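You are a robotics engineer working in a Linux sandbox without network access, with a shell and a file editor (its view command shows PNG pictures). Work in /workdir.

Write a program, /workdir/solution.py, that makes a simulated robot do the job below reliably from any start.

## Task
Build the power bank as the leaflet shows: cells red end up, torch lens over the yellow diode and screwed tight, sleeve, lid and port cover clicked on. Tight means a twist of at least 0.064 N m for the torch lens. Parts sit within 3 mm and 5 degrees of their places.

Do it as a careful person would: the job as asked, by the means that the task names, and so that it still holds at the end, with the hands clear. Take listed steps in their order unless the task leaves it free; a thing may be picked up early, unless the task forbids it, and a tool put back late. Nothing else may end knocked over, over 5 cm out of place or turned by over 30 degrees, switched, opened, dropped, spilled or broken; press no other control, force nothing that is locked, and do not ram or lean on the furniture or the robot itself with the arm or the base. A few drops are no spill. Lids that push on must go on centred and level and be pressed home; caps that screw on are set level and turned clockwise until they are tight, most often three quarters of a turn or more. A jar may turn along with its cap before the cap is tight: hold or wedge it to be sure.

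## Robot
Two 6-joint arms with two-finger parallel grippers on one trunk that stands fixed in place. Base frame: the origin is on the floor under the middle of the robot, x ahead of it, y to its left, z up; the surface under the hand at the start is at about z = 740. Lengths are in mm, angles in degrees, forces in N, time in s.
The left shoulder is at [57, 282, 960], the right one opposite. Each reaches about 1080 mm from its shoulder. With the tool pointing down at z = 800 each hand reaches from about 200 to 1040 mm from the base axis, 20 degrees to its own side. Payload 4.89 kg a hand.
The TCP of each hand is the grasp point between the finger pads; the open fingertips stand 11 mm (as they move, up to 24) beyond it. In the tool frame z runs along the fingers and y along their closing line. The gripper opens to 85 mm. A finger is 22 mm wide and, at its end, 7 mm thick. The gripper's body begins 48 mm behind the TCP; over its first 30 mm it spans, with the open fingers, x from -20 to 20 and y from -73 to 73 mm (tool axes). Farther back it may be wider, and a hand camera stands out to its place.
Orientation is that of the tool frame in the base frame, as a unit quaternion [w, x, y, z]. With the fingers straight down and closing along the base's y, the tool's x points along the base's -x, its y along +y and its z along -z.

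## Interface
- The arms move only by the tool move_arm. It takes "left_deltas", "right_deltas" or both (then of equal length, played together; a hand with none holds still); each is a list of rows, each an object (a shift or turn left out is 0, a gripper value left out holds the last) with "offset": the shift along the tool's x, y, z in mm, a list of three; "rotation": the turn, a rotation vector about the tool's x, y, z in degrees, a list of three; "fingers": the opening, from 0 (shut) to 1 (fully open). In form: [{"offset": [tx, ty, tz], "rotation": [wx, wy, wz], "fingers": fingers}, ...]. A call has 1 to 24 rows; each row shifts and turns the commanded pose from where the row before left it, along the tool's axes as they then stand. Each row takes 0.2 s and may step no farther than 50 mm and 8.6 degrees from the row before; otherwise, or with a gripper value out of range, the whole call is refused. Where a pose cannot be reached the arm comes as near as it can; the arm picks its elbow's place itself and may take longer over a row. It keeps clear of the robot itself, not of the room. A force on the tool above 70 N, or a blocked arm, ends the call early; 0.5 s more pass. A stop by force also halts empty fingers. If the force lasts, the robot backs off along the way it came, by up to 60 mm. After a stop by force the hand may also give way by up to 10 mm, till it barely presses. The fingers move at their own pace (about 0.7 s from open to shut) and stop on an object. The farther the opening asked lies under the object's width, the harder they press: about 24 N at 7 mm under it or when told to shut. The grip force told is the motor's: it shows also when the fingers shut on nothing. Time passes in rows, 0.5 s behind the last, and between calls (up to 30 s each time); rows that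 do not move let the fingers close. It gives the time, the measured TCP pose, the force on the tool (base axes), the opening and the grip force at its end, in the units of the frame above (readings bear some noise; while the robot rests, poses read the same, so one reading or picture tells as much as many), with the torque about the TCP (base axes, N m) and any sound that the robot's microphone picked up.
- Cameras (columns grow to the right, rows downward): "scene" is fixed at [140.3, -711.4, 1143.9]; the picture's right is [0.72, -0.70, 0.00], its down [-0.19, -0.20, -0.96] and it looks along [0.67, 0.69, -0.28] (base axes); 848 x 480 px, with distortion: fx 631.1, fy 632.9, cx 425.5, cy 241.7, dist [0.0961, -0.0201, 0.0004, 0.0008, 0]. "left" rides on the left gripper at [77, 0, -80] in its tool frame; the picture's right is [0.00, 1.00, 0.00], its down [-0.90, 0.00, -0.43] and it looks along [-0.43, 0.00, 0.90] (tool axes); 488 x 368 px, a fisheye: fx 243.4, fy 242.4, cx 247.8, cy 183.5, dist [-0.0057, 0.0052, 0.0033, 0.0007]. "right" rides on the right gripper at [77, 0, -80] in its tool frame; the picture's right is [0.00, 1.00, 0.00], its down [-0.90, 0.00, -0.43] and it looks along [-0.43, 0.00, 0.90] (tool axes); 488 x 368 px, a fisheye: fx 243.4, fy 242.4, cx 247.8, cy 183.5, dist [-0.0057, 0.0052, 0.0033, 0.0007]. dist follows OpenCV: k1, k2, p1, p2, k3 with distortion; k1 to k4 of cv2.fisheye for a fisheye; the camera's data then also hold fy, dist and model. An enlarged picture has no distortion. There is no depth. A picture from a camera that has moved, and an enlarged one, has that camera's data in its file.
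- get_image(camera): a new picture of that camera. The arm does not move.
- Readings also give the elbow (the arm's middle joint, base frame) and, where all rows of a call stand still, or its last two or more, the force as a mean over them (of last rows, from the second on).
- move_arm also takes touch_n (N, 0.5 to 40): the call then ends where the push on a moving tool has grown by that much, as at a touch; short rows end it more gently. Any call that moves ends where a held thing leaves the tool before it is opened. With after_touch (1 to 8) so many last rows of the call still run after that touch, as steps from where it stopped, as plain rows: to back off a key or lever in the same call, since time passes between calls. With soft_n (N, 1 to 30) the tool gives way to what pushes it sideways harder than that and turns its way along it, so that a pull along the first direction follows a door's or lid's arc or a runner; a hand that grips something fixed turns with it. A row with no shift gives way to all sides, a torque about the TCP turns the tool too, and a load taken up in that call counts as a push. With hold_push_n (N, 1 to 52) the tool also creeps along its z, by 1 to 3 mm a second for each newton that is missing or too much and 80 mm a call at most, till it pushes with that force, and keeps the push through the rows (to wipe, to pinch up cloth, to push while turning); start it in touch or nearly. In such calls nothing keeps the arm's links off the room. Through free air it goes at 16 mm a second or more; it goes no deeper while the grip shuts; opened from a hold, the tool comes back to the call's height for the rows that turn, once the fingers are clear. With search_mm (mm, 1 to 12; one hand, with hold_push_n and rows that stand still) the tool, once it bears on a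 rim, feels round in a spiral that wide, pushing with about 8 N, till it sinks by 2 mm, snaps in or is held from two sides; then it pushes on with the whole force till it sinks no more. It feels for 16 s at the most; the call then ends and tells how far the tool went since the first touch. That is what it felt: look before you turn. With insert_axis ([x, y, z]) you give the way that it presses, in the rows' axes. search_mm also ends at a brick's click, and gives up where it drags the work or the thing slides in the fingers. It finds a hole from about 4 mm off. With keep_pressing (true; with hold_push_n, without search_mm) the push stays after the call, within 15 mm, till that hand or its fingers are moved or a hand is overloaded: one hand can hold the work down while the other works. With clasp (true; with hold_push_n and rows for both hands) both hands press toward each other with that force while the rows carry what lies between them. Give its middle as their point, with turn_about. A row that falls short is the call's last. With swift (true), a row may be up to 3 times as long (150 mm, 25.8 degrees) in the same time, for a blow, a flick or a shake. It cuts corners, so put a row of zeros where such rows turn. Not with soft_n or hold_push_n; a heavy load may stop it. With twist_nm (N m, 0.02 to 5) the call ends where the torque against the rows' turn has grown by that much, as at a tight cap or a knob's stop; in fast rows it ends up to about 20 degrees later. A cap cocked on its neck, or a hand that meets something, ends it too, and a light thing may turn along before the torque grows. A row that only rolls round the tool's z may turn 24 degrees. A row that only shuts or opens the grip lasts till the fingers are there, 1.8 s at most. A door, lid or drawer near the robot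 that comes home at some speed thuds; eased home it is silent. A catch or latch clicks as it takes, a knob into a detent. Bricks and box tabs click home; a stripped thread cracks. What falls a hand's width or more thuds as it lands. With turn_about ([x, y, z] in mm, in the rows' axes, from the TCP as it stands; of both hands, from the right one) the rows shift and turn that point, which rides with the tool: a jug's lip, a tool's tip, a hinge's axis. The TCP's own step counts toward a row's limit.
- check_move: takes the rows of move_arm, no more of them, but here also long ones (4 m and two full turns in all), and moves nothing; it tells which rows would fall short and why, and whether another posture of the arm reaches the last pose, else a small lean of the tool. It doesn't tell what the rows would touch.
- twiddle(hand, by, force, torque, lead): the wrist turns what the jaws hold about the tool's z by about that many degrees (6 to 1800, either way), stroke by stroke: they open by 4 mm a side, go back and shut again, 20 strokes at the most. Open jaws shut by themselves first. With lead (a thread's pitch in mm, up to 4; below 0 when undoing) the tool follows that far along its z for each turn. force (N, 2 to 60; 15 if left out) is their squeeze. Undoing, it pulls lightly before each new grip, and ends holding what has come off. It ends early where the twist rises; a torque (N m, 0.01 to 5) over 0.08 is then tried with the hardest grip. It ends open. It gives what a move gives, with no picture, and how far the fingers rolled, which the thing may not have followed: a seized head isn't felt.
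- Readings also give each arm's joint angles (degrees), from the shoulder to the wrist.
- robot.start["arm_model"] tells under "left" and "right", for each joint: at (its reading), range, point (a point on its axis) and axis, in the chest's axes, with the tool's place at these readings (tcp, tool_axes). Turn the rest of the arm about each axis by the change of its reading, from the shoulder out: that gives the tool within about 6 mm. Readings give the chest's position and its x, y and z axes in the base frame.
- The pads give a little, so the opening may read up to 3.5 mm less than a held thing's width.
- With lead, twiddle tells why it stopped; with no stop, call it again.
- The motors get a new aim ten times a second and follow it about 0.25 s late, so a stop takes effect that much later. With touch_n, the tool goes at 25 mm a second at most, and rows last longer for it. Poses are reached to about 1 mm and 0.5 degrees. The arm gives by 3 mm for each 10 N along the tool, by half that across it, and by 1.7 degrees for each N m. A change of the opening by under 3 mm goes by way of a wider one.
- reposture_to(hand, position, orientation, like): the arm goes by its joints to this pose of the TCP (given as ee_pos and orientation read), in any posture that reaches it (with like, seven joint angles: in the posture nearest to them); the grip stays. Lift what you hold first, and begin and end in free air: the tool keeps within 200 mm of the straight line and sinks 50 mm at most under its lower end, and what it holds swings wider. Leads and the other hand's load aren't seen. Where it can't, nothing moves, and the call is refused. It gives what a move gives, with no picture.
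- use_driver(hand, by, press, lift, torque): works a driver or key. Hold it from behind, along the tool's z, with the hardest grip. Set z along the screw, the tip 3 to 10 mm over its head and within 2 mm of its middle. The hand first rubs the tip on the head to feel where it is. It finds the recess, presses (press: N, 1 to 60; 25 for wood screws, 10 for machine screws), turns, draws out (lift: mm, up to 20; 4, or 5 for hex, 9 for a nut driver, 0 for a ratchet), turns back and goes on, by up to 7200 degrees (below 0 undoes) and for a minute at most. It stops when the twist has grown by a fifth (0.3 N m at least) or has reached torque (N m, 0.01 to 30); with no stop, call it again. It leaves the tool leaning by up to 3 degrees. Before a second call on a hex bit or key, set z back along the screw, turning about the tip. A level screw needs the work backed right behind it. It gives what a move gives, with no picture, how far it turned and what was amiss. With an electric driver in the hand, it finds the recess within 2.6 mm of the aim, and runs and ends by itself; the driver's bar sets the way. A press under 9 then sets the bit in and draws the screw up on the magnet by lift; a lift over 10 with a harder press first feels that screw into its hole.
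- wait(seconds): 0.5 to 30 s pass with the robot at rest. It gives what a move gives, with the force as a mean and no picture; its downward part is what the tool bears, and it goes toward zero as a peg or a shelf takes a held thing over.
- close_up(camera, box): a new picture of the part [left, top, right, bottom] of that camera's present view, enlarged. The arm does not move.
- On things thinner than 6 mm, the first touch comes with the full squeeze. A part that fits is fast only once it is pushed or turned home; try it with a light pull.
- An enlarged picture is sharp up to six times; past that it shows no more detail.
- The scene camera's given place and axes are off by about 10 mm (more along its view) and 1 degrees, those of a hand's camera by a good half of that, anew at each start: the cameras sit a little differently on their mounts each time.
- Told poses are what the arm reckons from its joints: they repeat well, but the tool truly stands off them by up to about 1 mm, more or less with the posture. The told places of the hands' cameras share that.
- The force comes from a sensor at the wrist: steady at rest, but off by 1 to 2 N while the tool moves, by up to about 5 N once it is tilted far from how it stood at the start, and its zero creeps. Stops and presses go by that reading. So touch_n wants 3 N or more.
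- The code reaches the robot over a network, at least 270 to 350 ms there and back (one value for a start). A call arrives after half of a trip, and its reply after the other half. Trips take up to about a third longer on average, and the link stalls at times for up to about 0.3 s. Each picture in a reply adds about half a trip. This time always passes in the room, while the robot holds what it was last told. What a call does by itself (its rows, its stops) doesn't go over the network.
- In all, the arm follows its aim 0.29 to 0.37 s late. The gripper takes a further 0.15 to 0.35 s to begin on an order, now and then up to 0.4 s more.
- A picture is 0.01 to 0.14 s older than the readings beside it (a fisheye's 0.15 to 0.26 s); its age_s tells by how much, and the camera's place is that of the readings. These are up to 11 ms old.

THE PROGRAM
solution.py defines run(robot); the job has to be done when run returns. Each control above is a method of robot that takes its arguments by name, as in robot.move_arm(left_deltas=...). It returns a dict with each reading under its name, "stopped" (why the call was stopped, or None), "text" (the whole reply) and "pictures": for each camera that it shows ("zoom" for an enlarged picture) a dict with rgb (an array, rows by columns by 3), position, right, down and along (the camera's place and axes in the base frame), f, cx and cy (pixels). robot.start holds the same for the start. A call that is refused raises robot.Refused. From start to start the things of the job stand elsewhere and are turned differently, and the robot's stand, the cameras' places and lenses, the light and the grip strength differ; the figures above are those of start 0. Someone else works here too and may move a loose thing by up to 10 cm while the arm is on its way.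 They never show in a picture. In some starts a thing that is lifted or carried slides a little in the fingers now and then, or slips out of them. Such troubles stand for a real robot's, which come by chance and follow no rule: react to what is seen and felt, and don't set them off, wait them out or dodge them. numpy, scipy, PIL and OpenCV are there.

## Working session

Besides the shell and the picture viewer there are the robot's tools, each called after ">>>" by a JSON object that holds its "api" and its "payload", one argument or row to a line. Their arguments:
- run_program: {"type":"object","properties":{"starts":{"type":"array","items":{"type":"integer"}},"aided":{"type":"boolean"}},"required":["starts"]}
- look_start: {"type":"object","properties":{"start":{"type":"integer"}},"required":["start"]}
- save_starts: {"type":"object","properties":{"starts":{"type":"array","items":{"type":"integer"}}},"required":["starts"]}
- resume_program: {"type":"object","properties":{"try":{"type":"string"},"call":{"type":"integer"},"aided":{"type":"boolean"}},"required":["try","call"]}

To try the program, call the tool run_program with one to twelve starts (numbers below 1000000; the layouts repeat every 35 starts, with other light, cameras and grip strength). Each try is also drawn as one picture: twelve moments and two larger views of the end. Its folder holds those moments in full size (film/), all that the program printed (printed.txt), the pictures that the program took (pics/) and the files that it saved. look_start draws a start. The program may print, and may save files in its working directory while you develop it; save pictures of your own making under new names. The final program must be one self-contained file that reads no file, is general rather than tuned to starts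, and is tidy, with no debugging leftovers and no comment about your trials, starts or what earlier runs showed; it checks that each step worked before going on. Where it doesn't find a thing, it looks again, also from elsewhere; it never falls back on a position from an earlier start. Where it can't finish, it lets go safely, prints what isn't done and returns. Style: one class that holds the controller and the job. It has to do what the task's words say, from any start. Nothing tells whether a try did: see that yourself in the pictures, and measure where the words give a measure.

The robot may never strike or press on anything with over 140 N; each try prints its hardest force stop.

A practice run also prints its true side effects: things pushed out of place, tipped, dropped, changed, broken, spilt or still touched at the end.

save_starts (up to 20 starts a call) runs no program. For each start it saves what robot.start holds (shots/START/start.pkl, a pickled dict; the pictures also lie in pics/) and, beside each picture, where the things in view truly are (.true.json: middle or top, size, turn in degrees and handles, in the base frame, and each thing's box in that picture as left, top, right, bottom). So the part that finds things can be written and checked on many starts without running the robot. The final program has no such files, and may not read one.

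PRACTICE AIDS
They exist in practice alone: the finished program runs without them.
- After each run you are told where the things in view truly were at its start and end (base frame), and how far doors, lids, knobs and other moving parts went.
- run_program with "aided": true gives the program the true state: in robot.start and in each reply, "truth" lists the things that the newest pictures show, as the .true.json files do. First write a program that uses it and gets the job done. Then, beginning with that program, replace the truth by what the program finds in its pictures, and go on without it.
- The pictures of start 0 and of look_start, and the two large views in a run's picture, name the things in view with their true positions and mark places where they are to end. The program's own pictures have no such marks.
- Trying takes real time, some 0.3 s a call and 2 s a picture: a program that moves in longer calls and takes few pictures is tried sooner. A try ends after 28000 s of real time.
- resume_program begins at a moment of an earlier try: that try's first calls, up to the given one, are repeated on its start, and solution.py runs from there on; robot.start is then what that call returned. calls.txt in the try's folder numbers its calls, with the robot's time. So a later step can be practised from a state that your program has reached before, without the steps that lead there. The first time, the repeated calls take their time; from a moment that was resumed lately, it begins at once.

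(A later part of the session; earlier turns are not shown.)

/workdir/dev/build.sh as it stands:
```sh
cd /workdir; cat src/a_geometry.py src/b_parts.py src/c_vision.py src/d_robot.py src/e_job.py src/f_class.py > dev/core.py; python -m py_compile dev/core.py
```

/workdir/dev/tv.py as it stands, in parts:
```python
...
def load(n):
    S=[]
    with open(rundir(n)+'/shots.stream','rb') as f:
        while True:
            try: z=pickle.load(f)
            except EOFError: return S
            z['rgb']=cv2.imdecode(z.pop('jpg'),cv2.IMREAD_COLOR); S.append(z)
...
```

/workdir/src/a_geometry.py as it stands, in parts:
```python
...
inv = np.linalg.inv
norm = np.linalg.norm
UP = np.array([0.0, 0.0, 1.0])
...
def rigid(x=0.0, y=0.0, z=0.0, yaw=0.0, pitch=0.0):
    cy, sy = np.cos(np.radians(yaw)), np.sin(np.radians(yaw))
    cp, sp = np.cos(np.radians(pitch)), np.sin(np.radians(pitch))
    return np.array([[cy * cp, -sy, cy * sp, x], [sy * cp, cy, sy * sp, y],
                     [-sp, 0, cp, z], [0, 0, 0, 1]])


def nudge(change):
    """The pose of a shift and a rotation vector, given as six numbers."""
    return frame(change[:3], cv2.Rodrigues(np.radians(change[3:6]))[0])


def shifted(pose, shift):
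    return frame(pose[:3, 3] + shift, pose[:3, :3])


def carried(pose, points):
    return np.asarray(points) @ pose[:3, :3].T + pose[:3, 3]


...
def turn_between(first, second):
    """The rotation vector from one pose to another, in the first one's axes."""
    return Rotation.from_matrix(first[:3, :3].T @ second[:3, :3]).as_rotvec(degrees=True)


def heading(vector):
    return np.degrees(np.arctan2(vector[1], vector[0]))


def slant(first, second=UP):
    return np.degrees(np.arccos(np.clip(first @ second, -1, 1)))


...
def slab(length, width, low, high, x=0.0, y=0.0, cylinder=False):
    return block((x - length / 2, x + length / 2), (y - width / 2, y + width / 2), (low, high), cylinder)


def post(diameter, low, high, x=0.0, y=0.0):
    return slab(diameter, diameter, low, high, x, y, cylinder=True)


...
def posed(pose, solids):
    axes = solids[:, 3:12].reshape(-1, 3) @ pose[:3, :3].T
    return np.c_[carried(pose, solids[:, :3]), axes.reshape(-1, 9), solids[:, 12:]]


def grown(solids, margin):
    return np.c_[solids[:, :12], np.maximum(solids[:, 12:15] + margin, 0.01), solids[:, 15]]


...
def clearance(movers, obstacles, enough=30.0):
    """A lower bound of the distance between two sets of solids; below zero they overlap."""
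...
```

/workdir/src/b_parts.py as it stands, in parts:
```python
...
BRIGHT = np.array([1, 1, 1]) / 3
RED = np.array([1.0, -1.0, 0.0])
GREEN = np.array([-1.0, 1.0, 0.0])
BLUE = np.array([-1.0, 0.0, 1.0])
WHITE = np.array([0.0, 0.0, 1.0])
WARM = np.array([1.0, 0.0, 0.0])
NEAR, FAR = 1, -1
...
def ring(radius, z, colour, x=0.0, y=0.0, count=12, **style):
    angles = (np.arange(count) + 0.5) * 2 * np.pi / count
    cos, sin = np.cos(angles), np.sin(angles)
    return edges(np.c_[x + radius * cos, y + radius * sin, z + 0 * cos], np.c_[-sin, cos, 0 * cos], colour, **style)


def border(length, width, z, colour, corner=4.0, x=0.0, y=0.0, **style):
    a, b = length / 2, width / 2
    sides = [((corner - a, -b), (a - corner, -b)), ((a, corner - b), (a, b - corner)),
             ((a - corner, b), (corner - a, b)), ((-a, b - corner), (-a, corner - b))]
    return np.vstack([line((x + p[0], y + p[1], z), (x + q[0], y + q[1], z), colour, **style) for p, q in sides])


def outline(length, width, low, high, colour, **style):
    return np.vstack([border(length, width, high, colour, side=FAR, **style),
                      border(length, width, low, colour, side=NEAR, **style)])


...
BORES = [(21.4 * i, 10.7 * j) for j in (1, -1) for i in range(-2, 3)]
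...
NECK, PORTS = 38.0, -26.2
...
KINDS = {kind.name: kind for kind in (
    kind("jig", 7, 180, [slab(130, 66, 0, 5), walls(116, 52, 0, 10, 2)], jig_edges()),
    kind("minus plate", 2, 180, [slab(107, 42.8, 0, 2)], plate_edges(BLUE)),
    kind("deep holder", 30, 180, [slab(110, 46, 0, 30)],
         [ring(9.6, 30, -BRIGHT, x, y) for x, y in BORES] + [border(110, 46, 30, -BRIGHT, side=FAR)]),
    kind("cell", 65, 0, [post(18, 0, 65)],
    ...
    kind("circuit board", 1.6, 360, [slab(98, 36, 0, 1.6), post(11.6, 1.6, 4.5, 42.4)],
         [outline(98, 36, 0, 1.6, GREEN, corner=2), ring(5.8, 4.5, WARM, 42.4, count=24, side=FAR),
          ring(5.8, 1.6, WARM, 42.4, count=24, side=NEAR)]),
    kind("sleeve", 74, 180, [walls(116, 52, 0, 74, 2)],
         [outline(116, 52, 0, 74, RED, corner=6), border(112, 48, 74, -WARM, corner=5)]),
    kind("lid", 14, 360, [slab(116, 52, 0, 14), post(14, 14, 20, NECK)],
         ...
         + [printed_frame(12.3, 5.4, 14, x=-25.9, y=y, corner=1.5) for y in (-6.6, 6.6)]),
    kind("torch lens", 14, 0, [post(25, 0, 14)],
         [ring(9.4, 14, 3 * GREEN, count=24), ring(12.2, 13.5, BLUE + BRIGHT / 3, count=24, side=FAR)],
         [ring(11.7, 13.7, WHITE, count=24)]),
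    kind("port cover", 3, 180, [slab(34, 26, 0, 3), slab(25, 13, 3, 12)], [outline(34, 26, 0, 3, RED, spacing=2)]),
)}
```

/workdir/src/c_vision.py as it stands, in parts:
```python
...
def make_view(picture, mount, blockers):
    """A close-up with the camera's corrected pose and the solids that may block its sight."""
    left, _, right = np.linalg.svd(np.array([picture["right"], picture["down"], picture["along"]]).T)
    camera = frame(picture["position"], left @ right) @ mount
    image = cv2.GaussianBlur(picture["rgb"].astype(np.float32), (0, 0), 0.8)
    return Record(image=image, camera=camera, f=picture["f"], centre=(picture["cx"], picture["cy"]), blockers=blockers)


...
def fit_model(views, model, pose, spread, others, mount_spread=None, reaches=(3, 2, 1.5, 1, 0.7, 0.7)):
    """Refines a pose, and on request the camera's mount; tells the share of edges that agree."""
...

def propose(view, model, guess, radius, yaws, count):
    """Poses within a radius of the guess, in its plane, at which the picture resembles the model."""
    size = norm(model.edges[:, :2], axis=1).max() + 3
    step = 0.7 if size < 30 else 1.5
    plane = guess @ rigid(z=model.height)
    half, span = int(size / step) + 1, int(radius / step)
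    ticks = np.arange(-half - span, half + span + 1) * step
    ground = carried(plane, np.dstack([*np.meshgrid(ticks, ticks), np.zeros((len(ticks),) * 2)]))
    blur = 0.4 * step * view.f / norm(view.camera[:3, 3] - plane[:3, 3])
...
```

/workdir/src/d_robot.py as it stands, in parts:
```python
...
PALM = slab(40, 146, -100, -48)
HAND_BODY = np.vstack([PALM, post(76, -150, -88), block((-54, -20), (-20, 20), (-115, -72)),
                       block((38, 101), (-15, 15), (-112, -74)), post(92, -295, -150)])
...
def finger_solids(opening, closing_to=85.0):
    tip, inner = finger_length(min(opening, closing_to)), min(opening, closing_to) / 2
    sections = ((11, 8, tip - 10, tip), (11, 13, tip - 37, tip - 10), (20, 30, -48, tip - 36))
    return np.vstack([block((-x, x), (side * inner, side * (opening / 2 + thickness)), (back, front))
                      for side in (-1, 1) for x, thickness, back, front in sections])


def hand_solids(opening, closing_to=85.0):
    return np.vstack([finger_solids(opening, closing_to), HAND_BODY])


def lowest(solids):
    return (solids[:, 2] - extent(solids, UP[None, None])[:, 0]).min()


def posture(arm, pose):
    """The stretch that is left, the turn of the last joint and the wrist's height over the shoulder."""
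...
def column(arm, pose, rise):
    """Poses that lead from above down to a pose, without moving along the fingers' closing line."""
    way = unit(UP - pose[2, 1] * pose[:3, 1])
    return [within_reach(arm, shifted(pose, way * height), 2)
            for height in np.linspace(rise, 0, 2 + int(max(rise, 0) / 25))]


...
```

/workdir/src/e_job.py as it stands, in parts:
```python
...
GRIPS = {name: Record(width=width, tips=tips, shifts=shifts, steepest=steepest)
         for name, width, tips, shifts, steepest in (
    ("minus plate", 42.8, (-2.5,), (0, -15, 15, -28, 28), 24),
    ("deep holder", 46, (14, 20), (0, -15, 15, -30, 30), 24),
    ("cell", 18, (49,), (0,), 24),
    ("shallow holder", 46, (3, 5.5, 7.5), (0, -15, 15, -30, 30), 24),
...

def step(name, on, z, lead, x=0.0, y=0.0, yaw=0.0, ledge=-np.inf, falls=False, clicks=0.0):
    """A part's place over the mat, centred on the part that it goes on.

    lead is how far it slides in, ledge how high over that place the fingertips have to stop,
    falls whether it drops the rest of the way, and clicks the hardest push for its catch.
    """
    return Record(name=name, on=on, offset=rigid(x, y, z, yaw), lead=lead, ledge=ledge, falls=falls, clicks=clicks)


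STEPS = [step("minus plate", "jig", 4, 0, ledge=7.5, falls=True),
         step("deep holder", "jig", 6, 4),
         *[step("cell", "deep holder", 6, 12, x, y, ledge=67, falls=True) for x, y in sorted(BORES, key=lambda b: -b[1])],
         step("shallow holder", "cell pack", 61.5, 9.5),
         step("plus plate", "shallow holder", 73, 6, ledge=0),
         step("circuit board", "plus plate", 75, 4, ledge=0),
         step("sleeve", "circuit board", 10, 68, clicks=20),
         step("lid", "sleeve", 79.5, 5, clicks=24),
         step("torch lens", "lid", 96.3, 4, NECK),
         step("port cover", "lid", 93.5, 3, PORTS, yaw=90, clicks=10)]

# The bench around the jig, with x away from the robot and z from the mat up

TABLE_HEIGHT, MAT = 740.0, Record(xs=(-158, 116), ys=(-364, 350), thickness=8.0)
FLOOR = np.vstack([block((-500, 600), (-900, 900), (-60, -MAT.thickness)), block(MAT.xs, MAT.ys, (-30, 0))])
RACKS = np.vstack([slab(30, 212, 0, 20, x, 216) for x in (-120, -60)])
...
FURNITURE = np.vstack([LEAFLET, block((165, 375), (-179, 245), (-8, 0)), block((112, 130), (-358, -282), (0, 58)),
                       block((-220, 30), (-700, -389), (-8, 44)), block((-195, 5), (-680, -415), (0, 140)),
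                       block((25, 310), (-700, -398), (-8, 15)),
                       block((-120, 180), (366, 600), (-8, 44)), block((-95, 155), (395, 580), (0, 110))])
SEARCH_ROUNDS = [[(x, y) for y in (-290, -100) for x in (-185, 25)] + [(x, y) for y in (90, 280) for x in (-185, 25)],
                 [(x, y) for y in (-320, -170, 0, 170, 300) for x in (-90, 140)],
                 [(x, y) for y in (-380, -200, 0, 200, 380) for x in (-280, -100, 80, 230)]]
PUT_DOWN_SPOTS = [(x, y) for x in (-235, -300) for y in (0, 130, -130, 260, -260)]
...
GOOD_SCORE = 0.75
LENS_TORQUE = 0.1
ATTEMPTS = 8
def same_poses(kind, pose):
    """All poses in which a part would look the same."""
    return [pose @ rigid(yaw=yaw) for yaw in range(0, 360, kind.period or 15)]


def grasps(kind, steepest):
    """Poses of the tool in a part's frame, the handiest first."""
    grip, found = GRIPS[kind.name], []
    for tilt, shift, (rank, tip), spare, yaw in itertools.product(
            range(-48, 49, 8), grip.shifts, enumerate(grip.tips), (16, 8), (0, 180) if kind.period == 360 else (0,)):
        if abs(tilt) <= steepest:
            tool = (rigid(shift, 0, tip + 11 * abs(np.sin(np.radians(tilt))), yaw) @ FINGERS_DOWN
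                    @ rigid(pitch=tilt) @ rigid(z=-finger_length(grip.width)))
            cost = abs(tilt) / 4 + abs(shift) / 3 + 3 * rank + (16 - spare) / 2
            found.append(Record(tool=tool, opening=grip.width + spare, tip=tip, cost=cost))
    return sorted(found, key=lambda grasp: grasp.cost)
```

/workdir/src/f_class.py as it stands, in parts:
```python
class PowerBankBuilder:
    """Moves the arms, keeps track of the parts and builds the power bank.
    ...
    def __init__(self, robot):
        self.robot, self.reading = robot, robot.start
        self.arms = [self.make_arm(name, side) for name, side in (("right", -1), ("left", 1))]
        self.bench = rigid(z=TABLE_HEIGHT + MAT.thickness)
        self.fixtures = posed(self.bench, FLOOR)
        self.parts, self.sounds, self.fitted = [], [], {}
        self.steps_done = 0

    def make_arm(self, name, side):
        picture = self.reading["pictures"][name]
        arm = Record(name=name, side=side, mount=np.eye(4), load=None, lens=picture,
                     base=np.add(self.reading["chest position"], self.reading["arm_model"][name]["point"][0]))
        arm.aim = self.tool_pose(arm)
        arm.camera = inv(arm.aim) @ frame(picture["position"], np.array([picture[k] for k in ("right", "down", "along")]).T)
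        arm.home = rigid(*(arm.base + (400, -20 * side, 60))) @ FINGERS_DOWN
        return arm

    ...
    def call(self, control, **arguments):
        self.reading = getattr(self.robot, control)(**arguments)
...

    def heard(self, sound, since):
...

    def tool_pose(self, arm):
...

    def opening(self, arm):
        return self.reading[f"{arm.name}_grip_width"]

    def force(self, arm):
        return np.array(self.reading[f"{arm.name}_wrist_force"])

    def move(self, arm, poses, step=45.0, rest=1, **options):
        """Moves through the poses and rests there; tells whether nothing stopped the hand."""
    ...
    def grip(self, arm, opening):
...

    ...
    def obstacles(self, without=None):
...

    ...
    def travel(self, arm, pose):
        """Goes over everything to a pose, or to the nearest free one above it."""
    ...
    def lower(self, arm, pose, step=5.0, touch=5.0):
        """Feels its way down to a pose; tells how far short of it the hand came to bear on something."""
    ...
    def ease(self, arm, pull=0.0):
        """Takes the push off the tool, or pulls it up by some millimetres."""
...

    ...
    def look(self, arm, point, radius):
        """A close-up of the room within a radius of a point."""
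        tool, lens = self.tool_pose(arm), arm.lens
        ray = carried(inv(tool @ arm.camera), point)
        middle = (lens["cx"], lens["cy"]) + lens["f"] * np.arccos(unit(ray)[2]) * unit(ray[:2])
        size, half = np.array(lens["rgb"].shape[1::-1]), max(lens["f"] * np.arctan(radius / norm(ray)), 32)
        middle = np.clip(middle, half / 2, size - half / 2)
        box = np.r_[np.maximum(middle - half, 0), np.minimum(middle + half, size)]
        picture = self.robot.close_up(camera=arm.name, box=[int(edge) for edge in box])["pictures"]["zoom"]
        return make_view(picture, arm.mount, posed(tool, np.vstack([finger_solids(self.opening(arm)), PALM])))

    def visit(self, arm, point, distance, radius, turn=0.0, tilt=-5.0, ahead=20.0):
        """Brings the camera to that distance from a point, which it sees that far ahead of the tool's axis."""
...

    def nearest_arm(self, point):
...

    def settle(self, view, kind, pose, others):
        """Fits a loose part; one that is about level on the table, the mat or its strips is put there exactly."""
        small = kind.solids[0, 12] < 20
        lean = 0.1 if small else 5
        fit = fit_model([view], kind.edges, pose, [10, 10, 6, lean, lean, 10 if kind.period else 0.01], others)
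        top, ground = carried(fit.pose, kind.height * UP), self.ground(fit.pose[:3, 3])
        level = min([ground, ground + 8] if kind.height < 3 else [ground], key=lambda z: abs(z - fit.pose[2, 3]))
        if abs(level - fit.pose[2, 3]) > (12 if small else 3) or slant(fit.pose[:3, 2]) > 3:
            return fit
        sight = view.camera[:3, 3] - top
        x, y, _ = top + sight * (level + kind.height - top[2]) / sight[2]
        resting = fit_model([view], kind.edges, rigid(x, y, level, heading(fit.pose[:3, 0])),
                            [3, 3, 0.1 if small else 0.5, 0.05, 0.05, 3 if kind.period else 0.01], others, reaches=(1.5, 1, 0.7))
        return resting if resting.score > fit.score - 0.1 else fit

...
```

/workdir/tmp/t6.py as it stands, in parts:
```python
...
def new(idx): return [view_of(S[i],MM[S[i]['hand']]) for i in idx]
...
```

```bash
cd /workdir; python - <<'EOF'
s=open('src/b_parts.py').read()
s=s.replace("""         [outline(98, 36, 0, 1.6, GREEN, corner=2), ring(5.8, 4.5, WARM, 42.4, count=24, side=FAR),
          ring(5.8, 1.6, WARM, 42.4, count=24, side=NEAR)]),""","""         [outline(98.1, 36.2, 1, 1.7, GREEN, corner=2), ring(5.5, 5.4, WARM, 42.4, count=24, side=FAR),
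          ring(5.5, 1.6, WARM, 42.4, count=24, side=NEAR)]),""")
s=s.replace("[outline(116, 52, 0, 74, RED, corner=6), border(112, 48, 74, -WARM, corner=5)]","[outline(116.1, 51.7, 0.5, 74.1, RED, corner=6), border(111.2, 46.7, 74, -WARM, corner=5)]")
s=s.replace("""         [ring(9.4, 14, 3 * GREEN, count=24), ring(12.2, 13.5, BLUE + BRIGHT / 3, count=24, side=FAR)],
         [ring(11.7, 13.7, WHITE, count=24)]),""","""         [ring(9.5, 15.1, 3 * GREEN, count=24), ring(11.8, 14.9, BLUE + BRIGHT / 3, count=24, side=FAR)],
         [ring(11.95, 14.3, WHITE, count=24)]),""")
s=s.replace('kind("torch lens", 14,','kind("torch lens", 15,')
s=s.replace('''kind("port cover", 3, 180, [slab(34, 26, 0, 3), slab(25, 13, 3, 12)], [outline(34, 26, 0, 3, RED, spacing=2)]),''','''kind("port cover", 4, 180, [slab(34, 26, 0, 4), slab(26, 14, 4, 14)], [outline(33.6, 25.8, 1, 4.2, RED, spacing=2)]),''')
open('src/b_parts.py','w').write(s)

s=open('src/e_job.py').read()
s=s.replace("(-2.5,)","(-2.5, 0.4)")
i=s.index('def step('); j=s.index('# The bench around')
s=s[:i]+'''def step(name, on, z, lead, x=0.0, y=0.0, yaw=0.0, ledge=-np.inf, falls=False, clicks=0.0):
    """A part's place over the mat, centred on the part that it goes on.

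    lead is how far it slides in, ledge how high over that place the fingertips have to stop,
    falls whether it drops the rest of the way, and clicks the hardest push for its catch.
    """
    return Record(name=name, on=on, offset=rigid(x, y, z, yaw), lead=lead, ledge=ledge, falls=falls, clicks=clicks)


STEPS = [step("minus plate", "jig", 4, 0, ledge=7.5, falls=True),
         step("deep holder", "jig", 6, 4),
         *[step("cell", "deep holder", 6, 12, x, y, ledge=67, falls=True) for x, y in BORES],
         step("shallow holder", "cell pack", 61.5, 9.5),
         step("plus plate", "shallow holder", 73, 6, ledge=0),
         step("circuit board", "plus plate", 75, 4, ledge=0),
         step("sleeve", "circuit board", 10, 68, clicks=20),
         step("lid", "sleeve", 79.5, 5, clicks=24),
         step("torch lens", "lid", 93.5, 7, NECK),
         step("port cover", "lid", 93.5, 3, PORTS, yaw=90, clicks=11)]
LEVELS = {"jig": 0.0, "cell pack": 6.0, **{step.name: step.offset[2, 3] for step in STEPS}}
FEELING = [(0, 0), (1, 0), (-1, 0), (0, 1), (0, -1), (1.5, 1.5), (-1.5, 1.5), (-1.5, -1.5), (1.5, -1.5)]
THREAD_LENGTH, THREAD_PITCH = 2.8, 1.0

'''+s[j:]
s=s.replace('''def grasps(''','''def nearest(poses, wanted):
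    return max(poses, key=lambda pose: np.trace(pose[:3, :3].T @ wanted[:3, :3]))


def size_of(kind):
    return norm(kind.solids[:, 12:15].max(0))


def misfit(kind, pose, place):
    """How far, at the worst, a part's middle line stands beside and above its place, and how it is turned."""
    error = inv(place) @ nearest(same_poses(kind, pose), place)
    half = kind.solids[:, 12:14].max(0)
    corners = np.array([(x * half[0], y * half[1], 0) for x in (-1, 1) for y in (-1, 1)])
    return Record(beside=norm(carried(error, kind.height / 2 * UP)[:2]), above=abs(carried(error, corners)[:, 2]).max(),
                  turn=norm(turn_between(np.eye(4), error)) if kind.period else slant(error[:3, 2]))


def grasps(''')
open('src/e_job.py','w').write(s)

s=open('src/f_class.py').read()
i=s.index('    def settle(')
head=s[:i]
head=head.replace('''        self.parts, self.sounds, self.fitted = [], [], {}
''','''        self.parts, self.sounds = [], []
        self.jig = self.stack = self.stack_view = None
''')
head=head.replace("mount=np.eye(4), load=None,","mount=np.eye(4), load=None, tare=np.zeros(3),")
head=head.replace('''        return np.array(self.reading[f"{arm.name}_wrist_force"])
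''','''        return self.reading[f"{arm.name}_wrist_force"] - arm.tare

    def twist(self, arm):
        return self.reading[f"{arm.name}_ft_torque"][2]

    def tare(self, arm):
        self.move(arm, [], rest=3)
        arm.tare = arm.tare + self.force(arm)
''')
head=head.replace('''        return make_view(picture, arm.mount, posed(tool, np.vstack([finger_solids(self.opening(arm)), PALM])))
''','''        view = make_view(picture, arm.mount, posed(tool, np.vstack([finger_solids(self.opening(arm)), PALM])))
        view.arm, view.tool = arm, tool
        return view
''')
tail='''    def settle(self, view, kind, model, pose, others):
        """Fits a loose part; one that is about level on the table, the mat or its strips is put there exactly."""
        small = not kind.period or size_of(kind) < 30
        lean = 0.1 if small else 5
        fit = fit_model([view], model, pose, [10, 10, 2 if small else 6, lean, lean, 10 if kind.period else 0.01], others)
        top, ground = carried(fit.pose, kind.height * UP), self.ground(fit.pose[:3, 3])
        level = min([ground, ground + 8] if kind.height < 3 else [ground], key=lambda z: abs(z - fit.pose[2, 3]))
        if abs(level - fit.pose[2, 3]) > (12 if small else 3) or slant(fit.pose[:3, 2]) > 4:
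            return fit
        sight = view.camera[:3, 3] - top
        x, y, _ = top + sight * (level + kind.height - top[2]) / sight[2]
        resting = fit_model([view], model, rigid(x, y, level, heading(fit.pose[:3, 0])),
                            [3, 3, 0.1 if small else 0.5, 0.05, 0.05, 3 if kind.period else 0.01], others, reaches=(1.5, 1, 0.7))
        return resting if resting.score > fit.score - 0.1 else fit

    def detect(self, view, kind, guess, radius, others, count=3):
        """Loose parts of a kind that a picture shows near the guess, the surest first."""
        fits = [self.settle(view, kind, model, pose, others) for model in kind.looks
                for pose in propose(view, model, guess, radius, np.arange(0, kind.period or 1, 4), count)]
        return sorted((fit for fit in fits if fit.score > GOOD_SCORE), key=merit, reverse=True)

    def measure(self, view, kind, guess, spread, others, radius=6):
        """The pose of a part that is known to be near the guess, or None if the picture does not show it there."""
        spread = np.multiply(spread, [1, 1, 1, 1, 1, 1 if kind.period else 0.001])
        fits = [fit_model([view], model, pose, spread, others) for model in kind.looks
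                for pose in [guess, *propose(view, model, guess, radius, (-4, 0, 4) if kind.period else (0,), 1)]]
        best = max(fits, key=merit)
        return best.pose if best.score > GOOD_SCORE else None

    def find_jig(self):
        arm, kind = self.arms[0], KINDS["jig"]
        for x, y in itertools.product((880, 760, 1000), (-40, 130, -210)):
            guess = rigid(x, y, self.bench[2, 3])
            view = self.visit(arm, guess[:3, 3], 380, 200)
            for fit in self.detect(view, kind, guess, 160, self.fixtures):
                self.jig = Record(kind=kind, pose=fit.pose, fitted=True)
                self.parts.append(self.jig)
                return
        raise RuntimeError("the jig was not found")

    def calibrate(self, arm):
        """Finds how the camera really sits on the hand from several views of the jig."""
        jig, model = self.jig, self.jig.kind.looks[0]
        sides = ((0, 0, 25), (45, 15, 38), (80, -12, 15), (20, -25, 5), (-45, 15, 38), (-80, -12, 15), (-20, -25, 5))
        views = [self.visit(arm, jig.pose[:3, 3], 210, 90, *side) for side in sides]
        sightings = [(view, self.measure(view, jig.kind, jig.pose, [10, 10, 10, 2, 2, 3], self.fixtures, 30)) for view in views]
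        sightings = [(view, pose) for view, pose in sightings if pose is not None]
        if len(sightings) < 4:
            raise RuntimeError(f"the {arm.name} camera does not see the jig")
        corners = np.array([(x, y, 0) for x in (-65, 65) for y in (-33, 33)])
        start = rigid(*jig.pose[:2, 3], self.bench[2, 3], heading(jig.pose[:3, 0]))

        def mismatch(change):
            true = carried(start @ nudge(change[:6]), corners)
            gaps = [carried(view.camera @ nudge(change[6:]) @ inv(view.camera) @ pose, corners) - true for view, pose in sightings]
            return np.r_[np.ravel(gaps), change / (20, 20, 0.3, 0.01, 0.01, 5, 8, 8, 8, 1, 1, 1)]

        change = least_squares(mismatch, np.zeros(12)).x
        for view in views:
            view.camera = view.camera @ nudge(change[6:])
        fit = fit_model(views, model, start @ nudge(change[:6]), [5, 5, 0.3, 0.05, 0.05, 2], self.fixtures,
                        [5, 5, 5, 1, 1, 1], reaches=(3, 2, 1.5, 1, 1, 0.7, 0.7, 0.7))
        if fit.score < GOOD_SCORE:
            raise RuntimeError(f"the {arm.name} camera could not be calibrated")
        arm.mount = arm.mount @ nudge(change[6:]) @ fit.mount
        self.bench = rigid(*fit.pose[:2, 3], self.bench[2, 3], heading(fit.pose[:3, 0]) % 180 - 90)
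        self.stack = jig.pose = self.bench @ rigid(yaw=-90)
        self.fixtures = posed(self.bench, np.vstack([FLOOR, RACKS, FURNITURE]))

    def missing(self, name):
        return sum(step.name == name for step in STEPS) - sum(part.kind.name == name for part in self.parts)

    def forget(self, part):
        self.parts = [other for other in self.parts if other is not part]

    def add_sightings(self, views):
        """Takes up those of the missing parts that the views show, the large ones first."""
        for kind in sorted((KINDS[name] for name in GRIPS if self.missing(name)), key=size_of, reverse=True):
            others = self.obstacles()
            fits = [fit for view in views
                    for fit in self.detect(view, kind, view.middle, 160, others, 14 if kind.name == "cell" else 3)]
            for fit in sorted(fits, key=merit, reverse=True):
                taken = np.vstack([posed(self.bench, FURNITURE)] + [posed(p.pose, p.kind.solids) for p in self.parts])
                if self.missing(kind.name) and clearance(posed(fit.pose, kind.solids), taken) > -0.8 * min(kind.height, 6):
                    self.parts.append(Record(kind=kind, pose=fit.pose, fitted=False))

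    def survey(self, near=None):
        """Looks over the bench, round by round and each time from other sides, until no part is missing."""
        local = [] if near is None else [[carried(inv(self.bench), near)[:2]]] * 3
        for number, points in enumerate(local + SEARCH_ROUNDS):
            if not any(self.missing(name) for name in GRIPS):
                return
            views = []
            for x, y in points:
                middle = self.bench @ rigid(x, y)
                arm = self.nearest_arm(middle[:3, 3])
                self.grip(arm, 85)
                views.append(self.visit(arm, middle[:3, 3], 330, 165, turn=(0, 50, -50)[number % 3]))
                views[-1].middle = middle
            self.add_sightings(views)

    # Planning

    def easiest(self, arm, tools, solids, obstacles):
        """The cost and the pose of that one of the tool poses to which the arm comes down most easily."""
        ranked, best = [], (np.inf, None)
        for tool in tools:
            joints = posture(arm, tool)
            if joints.slack >= 4 and abs(joints.roll) < 160 and joints.height > -60 and slant(-tool[:3, 2]) < 55:
                ranked.append((abs(joints.roll) / 40 + max(30 - joints.slack, 0) / 6 + norm(tool[:3, 3] - arm.base) / 100, tool))
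        for cost, tool in sorted(ranked, key=lambda entry: entry[0]):
            if cost < best[0]:
                gap = min(clearance(posed(pose, solids), obstacles, 8) for pose in column(arm, tool, 75))
                cost += 3 * max(3 - gap, 0) + (8 - gap) / 3 if gap > 0.2 else np.inf
                best = (cost, tool) if cost < best[0] else best
        return best

    def way_to_pick(self, arm, part, grasp, poses):
        solids = hand_solids(grasp.opening, GRIPS[part.kind.name].width)
        return self.easiest(arm, [pose @ grasp.tool for pose in poses], solids, self.obstacles(part))

    def way_to_place(self, arm, part, hold, places):
        return self.easiest(arm, [place @ inv(hold) for place in places], HAND_BODY, self.obstacles(part))

    def plan(self, part, places, steepest):
        """The handiest arm and grasp to bring a part to one of the places, or None."""
        best = Record(cost=np.inf)
        for grasp, arm in itertools.product(grasps(part.kind, steepest), self.arms):
            if grasp.cost + 16 < best.cost:
                pick_cost, pick = self.way_to_pick(arm, part, grasp, same_poses(part.kind, part.pose))
                if grasp.cost + pick_cost + 8 < best.cost:
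                    place_cost, place = self.way_to_place(arm, part, inv(grasp.tool), places)
                    if grasp.cost + pick_cost + place_cost < best.cost:
                        best = Record(cost=grasp.cost + pick_cost + place_cost, part=part, arm=arm, grasp=grasp, pick=pick, place=place)
        return best if best.cost < np.inf else None

    def free_places(self, part):
        """Where a part can be stood on the table with room for the fingers around it."""
        others = np.vstack([posed(other.pose, other.kind.solids) for other in self.parts if other is not part])
        spots = [self.bench @ rigid(x, y, -MAT.thickness) for x, y in PUT_DOWN_SPOTS]
        return [spot @ rigid(yaw=yaw) for spot in spots for yaw in range(0, 360, 30)
                if clearance(posed(spot, post(2 * size_of(part.kind) + 30, 0, 80)), others) > 0]

    # Handling

    def pick(self, plan):
        """Looks at the part once more from above and takes it."""
        arm, part, grasp = plan.arm, plan.part, plan.grasp
        kind, width = part.kind, GRIPS[part.kind.name].width
        self.grip(arm, grasp.opening)
        self.travel(arm, plan.pick)
        view = self.look(arm, carried(part.pose, kind.height / 2 * UP), size_of(kind) + 18)
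        fits = self.detect(view, kind, part.pose, 12, self.obstacles(part), 2)
        if not fits:
            self.lose(part, "was not where it had been seen")
        part.pose = nearest(same_poses(kind, fits[0].pose), plan.pick @ inv(grasp.tool))
        _, tool = self.way_to_pick(arm, part, grasp, [part.pose])
        if tool is None:
            raise InterruptedError(f"the {kind.name} needs another grasp")
        self.move(arm, column(arm, tool, arm.aim[2, 3] - tool[2, 3])[:1])
        if self.lower(arm, tool) > 2.5:
            self.lose(part, "could not be reached")
        self.grip(arm, 0)
        if abs(self.opening(arm) - width) > 3:
            self.let_go(arm, max(grasp.opening, self.opening(arm) + 8))
            self.lose(part, "was not caught")
        arm.load, part.hold = part, shifted(inv(grasp.tool), (0, 0, 0))

    def lose(self, part, reason):
        self.forget(part)
        self.last_seen = part.pose[:3, 3]
        raise InterruptedError(f"the {part.kind.name} {reason}")

    def let_go(self, arm, opening):
        if arm.load:
            arm.load.pose, arm.load = self.tool_pose(arm) @ arm.load.hold, None
        self.grip(arm, opening)
        self.move(arm, column(arm, arm.aim, 30)[:1], step=10, rest=0)

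    def measure_hold(self, arm):
        """Looks how the part lies in the fingers; tells whether it could be seen."""
        part, tool = arm.load, self.tool_pose(arm)
        guess, others = tool @ part.hold, self.obstacles()
        view = self.look(arm, carried(guess, part.kind.height / 2 * UP), size_of(part.kind) + 12)
        pose = self.measure(view, part.kind, guess, [3, 0.5, 1, 0.5, 3, 1], others, 10)
        if pose is not None:
            part.hold = inv(tool) @ pose
        return pose is not None

    def put_aside(self, arm):
        """Stands the held part on a free place of the table."""
        part = arm.load
        places = self.free_places(part)
        _, tool = self.way_to_place(arm, part, part.hold, places)
        if tool is None:
            raise RuntimeError(f"there is no room to put the {part.kind.name} down")
        place = tool @ part.hold
        self.travel(arm, tool)
        self.measure_hold(arm)
        tool = place @ inv(part.hold)
        self.move(arm, column(arm, tool, arm.aim[2, 3] - tool[2, 3])[:1])
        self.lower(arm, shifted(tool, 10 * UP))
        self.lower(arm, shifted(tool, -6 * UP), 1.5, 3)
        self.let_go(arm, GRIPS[part.kind.name].width + 14)
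        part.pose = place

    def sight_stack(self, step, plan):
        """Measures the part that the next one goes on, with the hand turned as it will be for fitting it."""
        arm, kind, view = plan.arm, KINDS[step.on], self.stack_view
        guess = self.stack @ rigid(z=LEVELS[step.on])
        top = carried(guess, kind.height * UP)
        fresh = view and view.arm is arm and norm(turn_between(view.tool, plan.place)) < 45
        for turn in (None, 40, -40):
            if turn:
                view = self.visit(arm, top, 190, 85, turn)
            elif not fresh:
                self.grip(arm, 70)
                self.travel(arm, shifted(plan.place, 60 * UP))
                view = self.stack_view = self.look(arm, top, 85)
            pose = self.measure(view, kind, guess, [2, 2, 0.7, 0.3, 0.3, 1], grown(self.obstacles(), -1), 4)
            if pose is not None:
                self.stack = rigid(*pose[:2, 3], self.bench[2, 3], heading(pose[:3, 0]))
                return
        raise InterruptedError(f"the {step.on} was not seen in its place")

    def insert(self, arm, step, place):
        """Slides the held part into its place, feeling around where it catches."""
        part = arm.load
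        if not self.measure_hold(arm):
            raise InterruptedError(f"the {step.name} was not seen in the fingers")
        _, tool = self.way_to_place(arm, part, part.hold, [place])
        if tool is None:
            raise InterruptedError(f"the {step.name} lies badly in the fingers")
        tips = lowest(posed(tool, finger_solids(self.opening(arm))))
        tool = shifted(tool, UP * max(place[2, 3] + step.ledge - tips, 0))
        entry = shifted(tool, UP * (step.lead + 3))
        self.move(arm, column(arm, entry, max(arm.aim[2, 3] - entry[2, 3], 0)), step=15)
        self.tare(arm)
        beyond = 0 if step.falls else 3
        play = 2 + (THREAD_LENGTH if step.name == "torch lens" else 3 if step.clicks else 0)
        for x, y in FEELING:
            short = self.lower(arm, shifted(tool, (x, y, -beyond)), 3 if step.lead > 20 else 1.5, 3) - beyond
            if short < play:
                return
            self.ease(arm, 3)
        raise InterruptedError(f"the {step.name} did not go in")

    def click_home(self, arm, step, since):
        """Presses until the catch takes, giving way sideways, and tries it with a light pull."""
        for _ in range(20):
            force = self.force(arm)
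            if self.heard("snap", since) or force[2] > step.clicks:
                break
            self.move(arm, [shifted(arm.aim, (0.1 * force[0], 0.1 * force[1], -1.5))], rest=3)
        self.ease(arm)
        resting = arm.aim
        self.ease(arm, 3.5)
        holds = self.force(arm)[2] < -3
        self.move(arm, [resting], step=2, rest=2)
        if not holds:
            raise InterruptedError(f"the {step.name} did not click")

    def screw_on(self, arm):
        """Runs the lens down its thread and tightens it to the measured twist."""
        part, rolled = arm.load, 0.0
        part.pose, arm.load = self.tool_pose(arm) @ part.hold, None
        for _ in range(5):
            self.call("twiddle", hand=arm.name, by=500, torque=0.08, lead=THREAD_PITCH, force=8)
            rolled += self.reading["fingers rolled"]
            if self.reading["stopped"]:
                break
        arm.aim = self.tool_pose(arm)
        self.move(arm, [arm.aim @ rigid(yaw=-60 - posture(arm, arm.aim).roll)], rest=6)
        slack = self.twist(arm)
        self.grip(arm, GRIPS[part.kind.name].width - 5.5)
        twists = []
        for _ in range(30):
            self.move(arm, [arm.aim @ rigid(yaw=3)], rest=5)
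            twists.append(self.twist(arm) - slack)
            if min(twists[-2:]) > LENS_TORQUE:
                return
        self.let_go(arm, 40)
        raise InterruptedError("the torch lens did not get tight")

    def confirm(self, arm, step, part, place):
        """Looks whether the part sits in its place."""
        kind, top = part.kind, carried(self.stack, (place[2, 3] - self.stack[2, 3] + part.kind.height) * UP)
        self.travel(arm, shifted(arm.aim, 35 * UP))
        view = self.stack_view = self.look(arm, top, 85)
        for turn in (40, -40, None):
            pose = self.measure(view, kind, place, [2, 2, 2, 2, 2, 2] if kind.period else [2, 2, 0.5, 0.1, 0.1, 1], grown(self.obstacles(part), -1))
            if pose is not None:
                error = misfit(kind, pose, place)
                part.pose = pose
                if error.beside < 2.7 and error.above < 2.7 and error.turn < 4:
                    part.fitted = True
                    return
            if turn:
                view = self.visit(arm, top, 190, 85, turn)
        if pose is None:
            self.lose(part, "was not seen in its place")
        raise InterruptedError(f"the {step.name} does not sit right")

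    # The job

    def attempt(self, step):
        kind = KINDS[step.name]
        loose = [part for part in self.parts if part.kind is kind and not part.fitted]
        if not loose:
            raise RuntimeError(f"the {step.name} was not found")
        loose.sort(key=lambda part: norm(part.pose[:3, 3] - self.stack[:3, 3]))
        places = same_poses(kind, self.stack @ step.offset)
        plan = next(filter(None, (self.plan(part, places, GRIPS[step.name].steepest) for part in loose)), None)
        if not plan:
            plan = next(filter(None, (self.plan(part, self.free_places(part), 48) for part in loose)), None)
            if not plan:
                raise RuntimeError(f"the {step.name} cannot be gripped where it lies")
            self.pick(plan)
            self.put_aside(plan.arm)
            return False
        arm, part = plan.arm, plan.part
        self.sight_stack(step, plan)
        self.pick(plan)
        place = nearest(same_poses(kind, self.stack @ step.offset), plan.place @ part.hold)
        self.travel(arm, place @ inv(part.hold))
        since, self.stack_view = len(self.sounds), None
        self.insert(arm, step, place)
        if step.clicks:
            self.click_home(arm, step, since)
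        if step.name == "torch lens":
            self.screw_on(arm)
        self.let_go(arm, GRIPS[step.name].width + 12)
        part.pose = place
        self.grip(arm, 70)
        self.confirm(arm, step, part, place)
        return True

    def carry_out(self, step):
        for _ in range(ATTEMPTS):
            try:
                for arm in self.arms:
                    if arm.load:
                        self.put_aside(arm)
                self.survey(self.last_seen)
                if self.attempt(step):
                    return
            except InterruptedError as trouble:
                print(f"Trying again: {trouble}.")
        raise RuntimeError(f"the {step.name} could not be fitted")

    def prepare(self):
        for arm in self.arms:
            self.travel(arm, arm.home)
        self.find_jig()
        for arm in self.arms:
            self.calibrate(arm)

    def withdraw(self):
        for arm in self.arms:
            if arm.load:
                self.put_aside(arm)
        for arm in self.arms:
            self.travel(arm, arm.home)

    def build(self):
        try:
            if self.stack is None:
                self.prepare()
            for step in STEPS[self.steps_done:]:
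                self.carry_out(step)
                self.steps_done += 1
            print("The power bank is built.")
        except (RuntimeError, InterruptedError) as trouble:
            print(f"Stopped: {trouble}. Not done: {', '.join(step.name for step in STEPS[self.steps_done:])}.")
        self.withdraw()


def run(robot):
    PowerBankBuilder(robot).build()
'''
head=head.replace("self.jig = self.stack = self.stack_view = None","self.jig = self.stack = self.stack_view = self.last_seen = None")
open('src/f_class.py','w').write(head+tail)
s=open('src/c_vision.py').read()
s=s.replace('''def propose(''','''def merit(fit):
    return fit.score * (2 + fit.visible)


def propose(''')
open('src/c_vision.py','w').write(s)
s=open('src/d_robot.py').read()
s=s.replace("for height in np.linspace(rise, 0, 2 + int(max(rise, 0) / 25))]","for height in np.linspace(rise, 0, 2 + int(max(rise, 0) / 25))]")
open('src/d_robot.py','w').write(s)
EOF
sh dev/build.sh; head -30 runs/024_start0/calls.txt; head -12 runs/024_start0/log.txt
```

```text
1 3.3 s move_arm
2 6.4 s move_arm
3 10.6 s move_arm
4 11.0 s close_up
5 15.0 s move_arm
6 15.4 s close_up
7 19.0 s move_arm
8 19.4 s close_up
9 23.2 s move_arm
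10 23.5 s close_up
11 27.8 s move_arm
12 28.2 s close_up
13 32.8 s move_arm
14 33.2 s close_up
15 37.0 s move_arm
16 37.5 s close_up
17 41.7 s move_arm
18 42.0 s close_up
19 47.4 s move_arm
20 52.5 s move_arm
21 52.9 s close_up
22 56.5 s move_arm
23 56.9 s close_up
24 60.8 s move_arm
25 61.1 s close_up
26 65.4 s move_arm
27 65.7 s close_up
28 70.4 s move_arm
29 70.8 s close_up
30 74.8 s move_arm
1 t3 r prepare>travel>move n12 at [459.3, -399.7, 1019.8] F [-0.2, -0.8, -0.6] Tz 0.0 w 85.1  
2 t6 l prepare>travel>move n10 at [459.6, 400.0, 1019.8] F [0.0, -0.2, -0.3] Tz 0.0 w 85.1  
3 t11 r find_jig>visit>travel>move n16 at [809.9, -72.1, 1018.4] F [-0.7, -0.1, -0.7] Tz -0.01 w 85.1  
4 pic#0 right prepare>find_jig>visit>look
5 t15 r calibrate>visit>travel>move n11 at [857.5, -41.7, 861.0] F [-1.3, -0.4, 0.6] Tz 0.0 w 85.1  
6 pic#1 right prepare>calibrate>visit>look
7 t19 r calibrate>visit>travel>move n12 at [849.7, -66.7, 846.4] F [0.2, -0.7, 0.2] Tz -0.02 w 85.1  
8 pic#2 right prepare>calibrate>visit>look
9 t23 r calibrate>visit>travel>move n13 at [869.0, -39.6, 875.6] F [-1.1, -0.3, -0.4] Tz -0.04 w 85.1  
10 pic#3 right prepare>calibrate>visit>look
11 t28 r calibrate>visit>travel>move n15 at [867.6, -37.0, 893.1] F [-1.4, 0.4, -1.2] Tz -0.11 w 85.1  
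12 pic#4 right prepare>calibrate>visit>look
```

```bash
cd /workdir; cat > dev/wrap.py <<'EOF'
"""dev wrapper: logs calls, views, fits and states"""
import sys,pickle,time,traceback,os,importlib,copy
sys.path.insert(0,'/workdir/dev')
import numpy as np, cv2
import core
from core import *
np.set_printoptions(suppress=True,linewidth=200,precision=2)
def desc(T): return 'None' if T is None else f"{T[:3,3]} yaw {heading(T[:3,0]):.1f} tilt {slant(T[:3,2]):.1f}"
NAMES={'cell':'battery cell','deep holder':'deep cell','shallow holder':'shallow cell','sleeve':'case sleeve','lid':'top lid','jig':'bottom s'}
class Spy:
    def __init__(s,robot,n=0):
        s.r=robot; s.start=robot.start; s.Refused=robot.Refused; s.n=n; s.pics=0; s.log=open('log.txt','w',buffering=1); s.owner=None; s.t0=time.time(); s.truth=None
    def __getattr__(s,name):
        f=getattr(s.r,name)
        def g(**kw):
            who='>'.join([fr.name for fr in traceback.extract_stack()[:-1] if fr.filename.endswith('core.py') and fr.name not in('call','run','build','carry_out','attempt','move','<listcomp>')][-3:])
            r=f(**kw); s.n+=1
            if name=='close_up':
                z=dict(r['pictures']['zoom']); h=kw['camera']; z['jpg']=cv2.imencode('.png',z.pop('rgb'))[1]; z.update(hand=h,who=who,call=s.n,truth=r.get('truth')); s.truth=r.get('truth')
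                b=s.owner; arm=[a for a in b.arms if a.name==h][0]; z.update(tool=b.tool_pose(arm),w=b.opening(arm),mount=arm.mount.copy())
                pickle.dump(z,open('shots.stream','ab')); print(f'{s.n} pic#{s.pics} {h} {who}',file=s.log); s.pics+=1
            else:
                h=kw.get('hand') or ('left' if 'left_deltas' in kw else 'right')
                ex={k:v for k,v in r.items() if not k.startswith(('left_','right_','chest','stopped in')) and 'joints allow' not in k and k not in ('time','stopped','text','pictures','truth')}
                st=r['stopped'] or ''; st='TOUCH' if 'as was asked' in st and 'hand on' not in st else st
                print(f"{s.n} t{r['time']:.0f} {h[0]} {who} n{len(kw.get(h+'_deltas',[]))} at {r[h+'_ee_pos']} F {r[h+'_wrist_force']} Tz {r[h+'_ft_torque'][2]} w {r[h+'_grip_width']}",st,ex or '',file=s.log)
            return r
        return g
class Dev(core.PowerBankBuilder):
    def say(s,*a): print('   ',*a,file=s.robot.log)
    def look(s,*a):
        v=super().look(*a); v.n=s.robot.pics-1; v.truth=s.robot.truth; return v
    def true_of(s,view,kind,pose):
        T=getattr(view,'truth',None) or []; T=T if isinstance(T,list) else T.get('things',[])
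        c=carried(pose,kind.height/2*UP); T=[t for t in T if NAMES.get(kind.name,kind.name) in t['name']]
        if not T: return ''
        t=min(T,key=lambda t:norm(c-t['centre'])); return f"| mid {c.round(1)} true {t['centre']} {t['yaw']} {t['tilt']}"
    def measure(s,view,kind,guess,spread,others,*a,**k):
        r=super().measure(view,kind,guess,spread,others,*a,**k)
        pickle.dump(('measure',view.n,kind.name,guess,spread,others,a,r),open('fits.stream','ab'))
        s.say('measure',kind.name,desc(r),'' if r is None else f"d {(inv(guess)@r)[:3,3]} {turn_between(guess,r)} sc {LAST.get(id(r),0):.2f}",s.true_of(view,kind,guess if r is None else r)); return r
    def detect(s,view,kind,guess,radius,others,*a):
        r=super().detect(view,kind,guess,radius,others,*a)
        pickle.dump(('detect',view.n,kind.name,guess,radius,others,a,[f.pose for f in r]),open('fits.stream','ab'))
        if radius<100: s.say('detect',kind.name,[f'{desc(f.pose)} sc {f.score:.2f}' for f in r[:1]],s.true_of(view,kind,r[0].pose if r else guess))
        return r
    def add_sightings(s,views):
        n=len(s.parts); super().add_sightings(views)
        for p in s.parts[n:]: s.say('found',p.kind.name,desc(p.pose))
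    def plan(s,part,*a):
        t=time.process_time(); p=super().plan(part,*a)
        s.say('plan',part.kind.name,desc(part.pose),f'{time.process_time()-t:.1f}s',p and f"{p.arm.name} cost {p.cost:.1f} grasp {p.grasp.tool[:3,3]} tilt {slant(-p.grasp.tool[:3,2]):.0f} open {p.grasp.opening} rolls {posture(p.arm,p.pick).roll:.0f} {posture(p.arm,p.place).roll:.0f}"); return p
    def calibrate(s,arm):
        super().calibrate(arm); s.say('mount',arm.name,arm.mount[:3,3],turn_between(np.eye(4),arm.mount),'bench',desc(s.bench))
    def save(s):
        os.makedirs('states',exist_ok=True); pickle.dump({k:v for k,v in vars(s).items() if k not in('robot',)},open(f'states/{s.robot.n}.pkl','wb'))
    def carry_out(s,step):
        s.save(); s.say(f'===== STEP {s.steps_done} {step.name} at call {s.robot.n} real {time.time()-s.robot.t0:.0f}'); super().carry_out(step)
    def attempt(s,step):
        s.save(); s.say('attempt at call',s.robot.n)
        try: return super().attempt(step)
        except InterruptedError as e: s.say('TROUBLE',e); raise
LAST={}
_fit=core.fit_model
def fit_logged(*a,**k):
    r=_fit(*a,**k); LAST[id(r.pose)]=r.score; return r
core.fit_model=fit_logged
def make(robot,state=None):
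    if state is None:
        spy=Spy(robot); b=Dev(spy)
    else:
        spy=Spy(robot,int(os.path.basename(state)[:-4])); b=Dev.__new__(Dev); vars(b).update(pickle.load(open(state,'rb'))); b.robot=spy
        for p in b.parts: p.kind=KINDS[p.kind.name]
    spy.owner=b; return b,spy
def main(robot):
    state=None
    if 'arm_model' not in robot.start: state=open('/workdir/dev/resume.txt').read().strip()
    b,spy=make(robot,state)
    try: b.build()
    except Exception: traceback.print_exc(file=sys.stdout); traceback.print_exc(file=spy.log)
    print('calls',spy.n,'pics',spy.pics,'real s',round(time.time()-spy.t0),'cpu',round(time.process_time()))
EOF
cat > solution.py <<'EOF'
import sys; sys.path.insert(0,'/workdir/dev')
import wrap
def run(robot):
    wrap.main(robot)
EOF
cat > tmp/t7.py <<'EOF'
exec(open('/workdir/tmp/t6.py').read().split("if __name__")[0])
import pickle
st=pickle.load(open('shots/0/start.pkl','rb'))
b=PowerBankBuilder(Record(start=st))
b.bench=rigid(865,-45,748); b.stack=b.bench@rigid(yaw=-90); b.fixtures=posed(b.bench,np.vstack([FLOOR,RACKS,FURNITURE])); b.parts=[Record(kind=KINDS['jig'],pose=b.stack,fitted=True)]
V=new(range(15,23))
for v,(x,y) in zip(V,SEARCH_ROUNDS[0]): v.middle=b.bench@rigid(x,y)
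t=time.time(); b.add_sightings(V); print(time.time()-t)
for p in b.parts: print(p.kind.name,desc(p.pose))
for step in STEPS:
    kind=KINDS[step.name]; loose=[p for p in b.parts if p.kind is kind and not p.fitted]
    if not loose: print('none',step.name); continue
    t=time.time(); part=loose[0]; p=b.plan(part,same_poses(kind,b.stack@step.offset),GRIPS[step.name].steepest)
    print(step.name,f'{time.time()-t:.1f}',p and f"{p.arm.name} cost {p.cost:.1f} grasp {p.grasp.tool[:3,3]} tilt {slant(-p.grasp.tool[:3,2]):.0f} open {p.grasp.opening} rolls {posture(p.arm,p.pick).roll:.0f} {posture(p.arm,p.place).roll:.0f}")
    part.pose=b.stack@step.offset; part.fitted=True
EOF
python tmp/t7.py
```

```text
Traceback (most recent call last):
  File "/workdir/tmp/t7.py", line 1, in <module>
    exec(open('/workdir/tmp/t6.py').read().split("if __name__")[0])
    ~~~~^^^^^^^^^^^^^^^^^^^^^^^^^^^^^^^^^^^^^^^^^^^^^^^^^^^^^^^^^^^
  File "<string>", line 1
    exec(open('/workdir/dev/tv.py').read().split("
                                                 ^
SyntaxError: unterminated string literal (detected at line 1)
```

```bash
cd /workdir; sed -i '1s/.*/import sys; sys.path.insert(0,"\/workdir\/dev"); from tv import */' tmp/t6.py; sed -i '1s/.*/from t6 import */' tmp/t7.py; python tmp/t7.py
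```

```text
    [865.4  -44.6  748.23] yaw -90.0 tilt 0.0 [-7.8  -1.87 -3.09] [0.61 0.1  0.44] 0.99
    [864.8  -46.01 747.71] yaw -90.0 tilt 0.0 [-0.52 -2.86 -6.19] [ 0.43  0.71 -0.56] 0.97
55.26177930831909
jig [865. -45. 748.] yaw -90.0 tilt 0.0
sleeve [914.9  238.84 747.88] yaw 90.0 tilt 0.0
lid [914.29  99.28 748.73] yaw -89.8 tilt 0.0
deep holder [ 755.57 -356.08  748.68] yaw 92.9 tilt 0.0
shallow holder [634.34 -76.84 740.64] yaw 62.6 tilt 0.0
minus plate [ 761.15 -199.76  756.25] yaw 90.0 tilt 0.0
plus plate [ 841.68 -340.17  759.01] yaw 90.0 tilt 4.1
circuit board [ 926.09 -199.65  755.67] yaw -89.9 tilt 0.0
cell [744.34 128.24 748.  ] yaw 0.0 tilt 0.0
cell [744.4 170.3 748. ] yaw 0.0 tilt 0.0
cell [744.33  86.31 748.  ] yaw -0.0 tilt 0.0
cell [804.3   86.21 748.  ] yaw -0.0 tilt 0.0
cell [804.52 170.03 748.01] yaw 0.0 tilt 0.0
cell [804.49 128.07 748.01] yaw 0.0 tilt 0.0
cell [744.29 253.97 748.  ] yaw -0.0 tilt 0.0
cell [744.08 212.02 748.  ] yaw -0.0 tilt 0.0
cell [804.25 253.96 748.  ] yaw 0.0 tilt 0.0
cell [804.05 211.93 747.99] yaw -0.0 tilt 0.0
port cover [ 942.37 -370.02  747.97] yaw 16.3 tilt 0.0
torch lens [ 925.42 -300.07  748.02] yaw 0.0 tilt 0.0
minus plate 0.0 right cost 21.3 grasp [ 0.    0.   19.68] tilt 0 open 58.8 rolls 83 74
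deep holder 0.0 right cost 20.1 grasp [ 0.   0.  35.7] tilt 0 open 62 rolls -81 74
cell 0.0 left cost 19.9 grasp [-3.4   0.   74.69] tilt 8 open 34 rolls -34 4
cell 0.1 left cost 20.3 grasp [-3.4   0.   74.69] tilt 8 open 34 rolls -37 -10
cell 0.0 right cost 19.2 grasp [ 0.   0.  73.4] tilt 0 open 34 rolls 3 -1
cell 0.1 right cost 20.2 grasp [ 0.   0.  73.4] tilt 0 open 34 rolls 19 0
cell 0.1 left cost 23.1 grasp [-6.73  0.   75.49] tilt 16 open 34 rolls -55 -6
cell 0.0 left cost 19.1 grasp [ 0.   0.  73.4] tilt 0 open 34 rolls -3 4
cell 0.0 left cost 19.6 grasp [-3.4   0.   74.69] tilt 8 open 34 rolls -44 6
cell 0.0 left cost 18.9 grasp [-3.4   0.   74.69] tilt 8 open 34 rolls 6 7
cell 0.1 left cost 21.1 grasp [-3.4   0.   74.69] tilt 8 open 34 rolls -44 -7
cell 0.0 left cost 21.5 grasp [-6.73  0.   75.49] tilt 16 open 34 rolls 6 -6
shallow holder 0.0 right cost 20.3 grasp [ 0.   0.  24.7] tilt 0 open 62 rolls 43 74
plus plate 0.0 right cost 21.8 grasp [ 0.    0.   19.68] tilt 0 open 58.8 rolls -86 74
circuit board 0.1 right cost 23.1 grasp [ 0.   0.  20.7] tilt 0 open 52 rolls 84 74
sleeve 0.1 left cost 27.2 grasp [-5.67  0.   76.82] tilt 16 open 68 rolls -92 -72
lid 0.1 left cost 28.1 grasp [-5.67  0.   29.32] tilt 16 open 68 rolls -82 -72
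torch lens 0.0 right cost 19.4 grasp [ 0.    0.   26.93] tilt 0 open 41 rolls 1 1
port cover 0.0 right cost 22.3 grasp [-3.38  0.   29.79] tilt 8 open 28 rolls 23 -18
```

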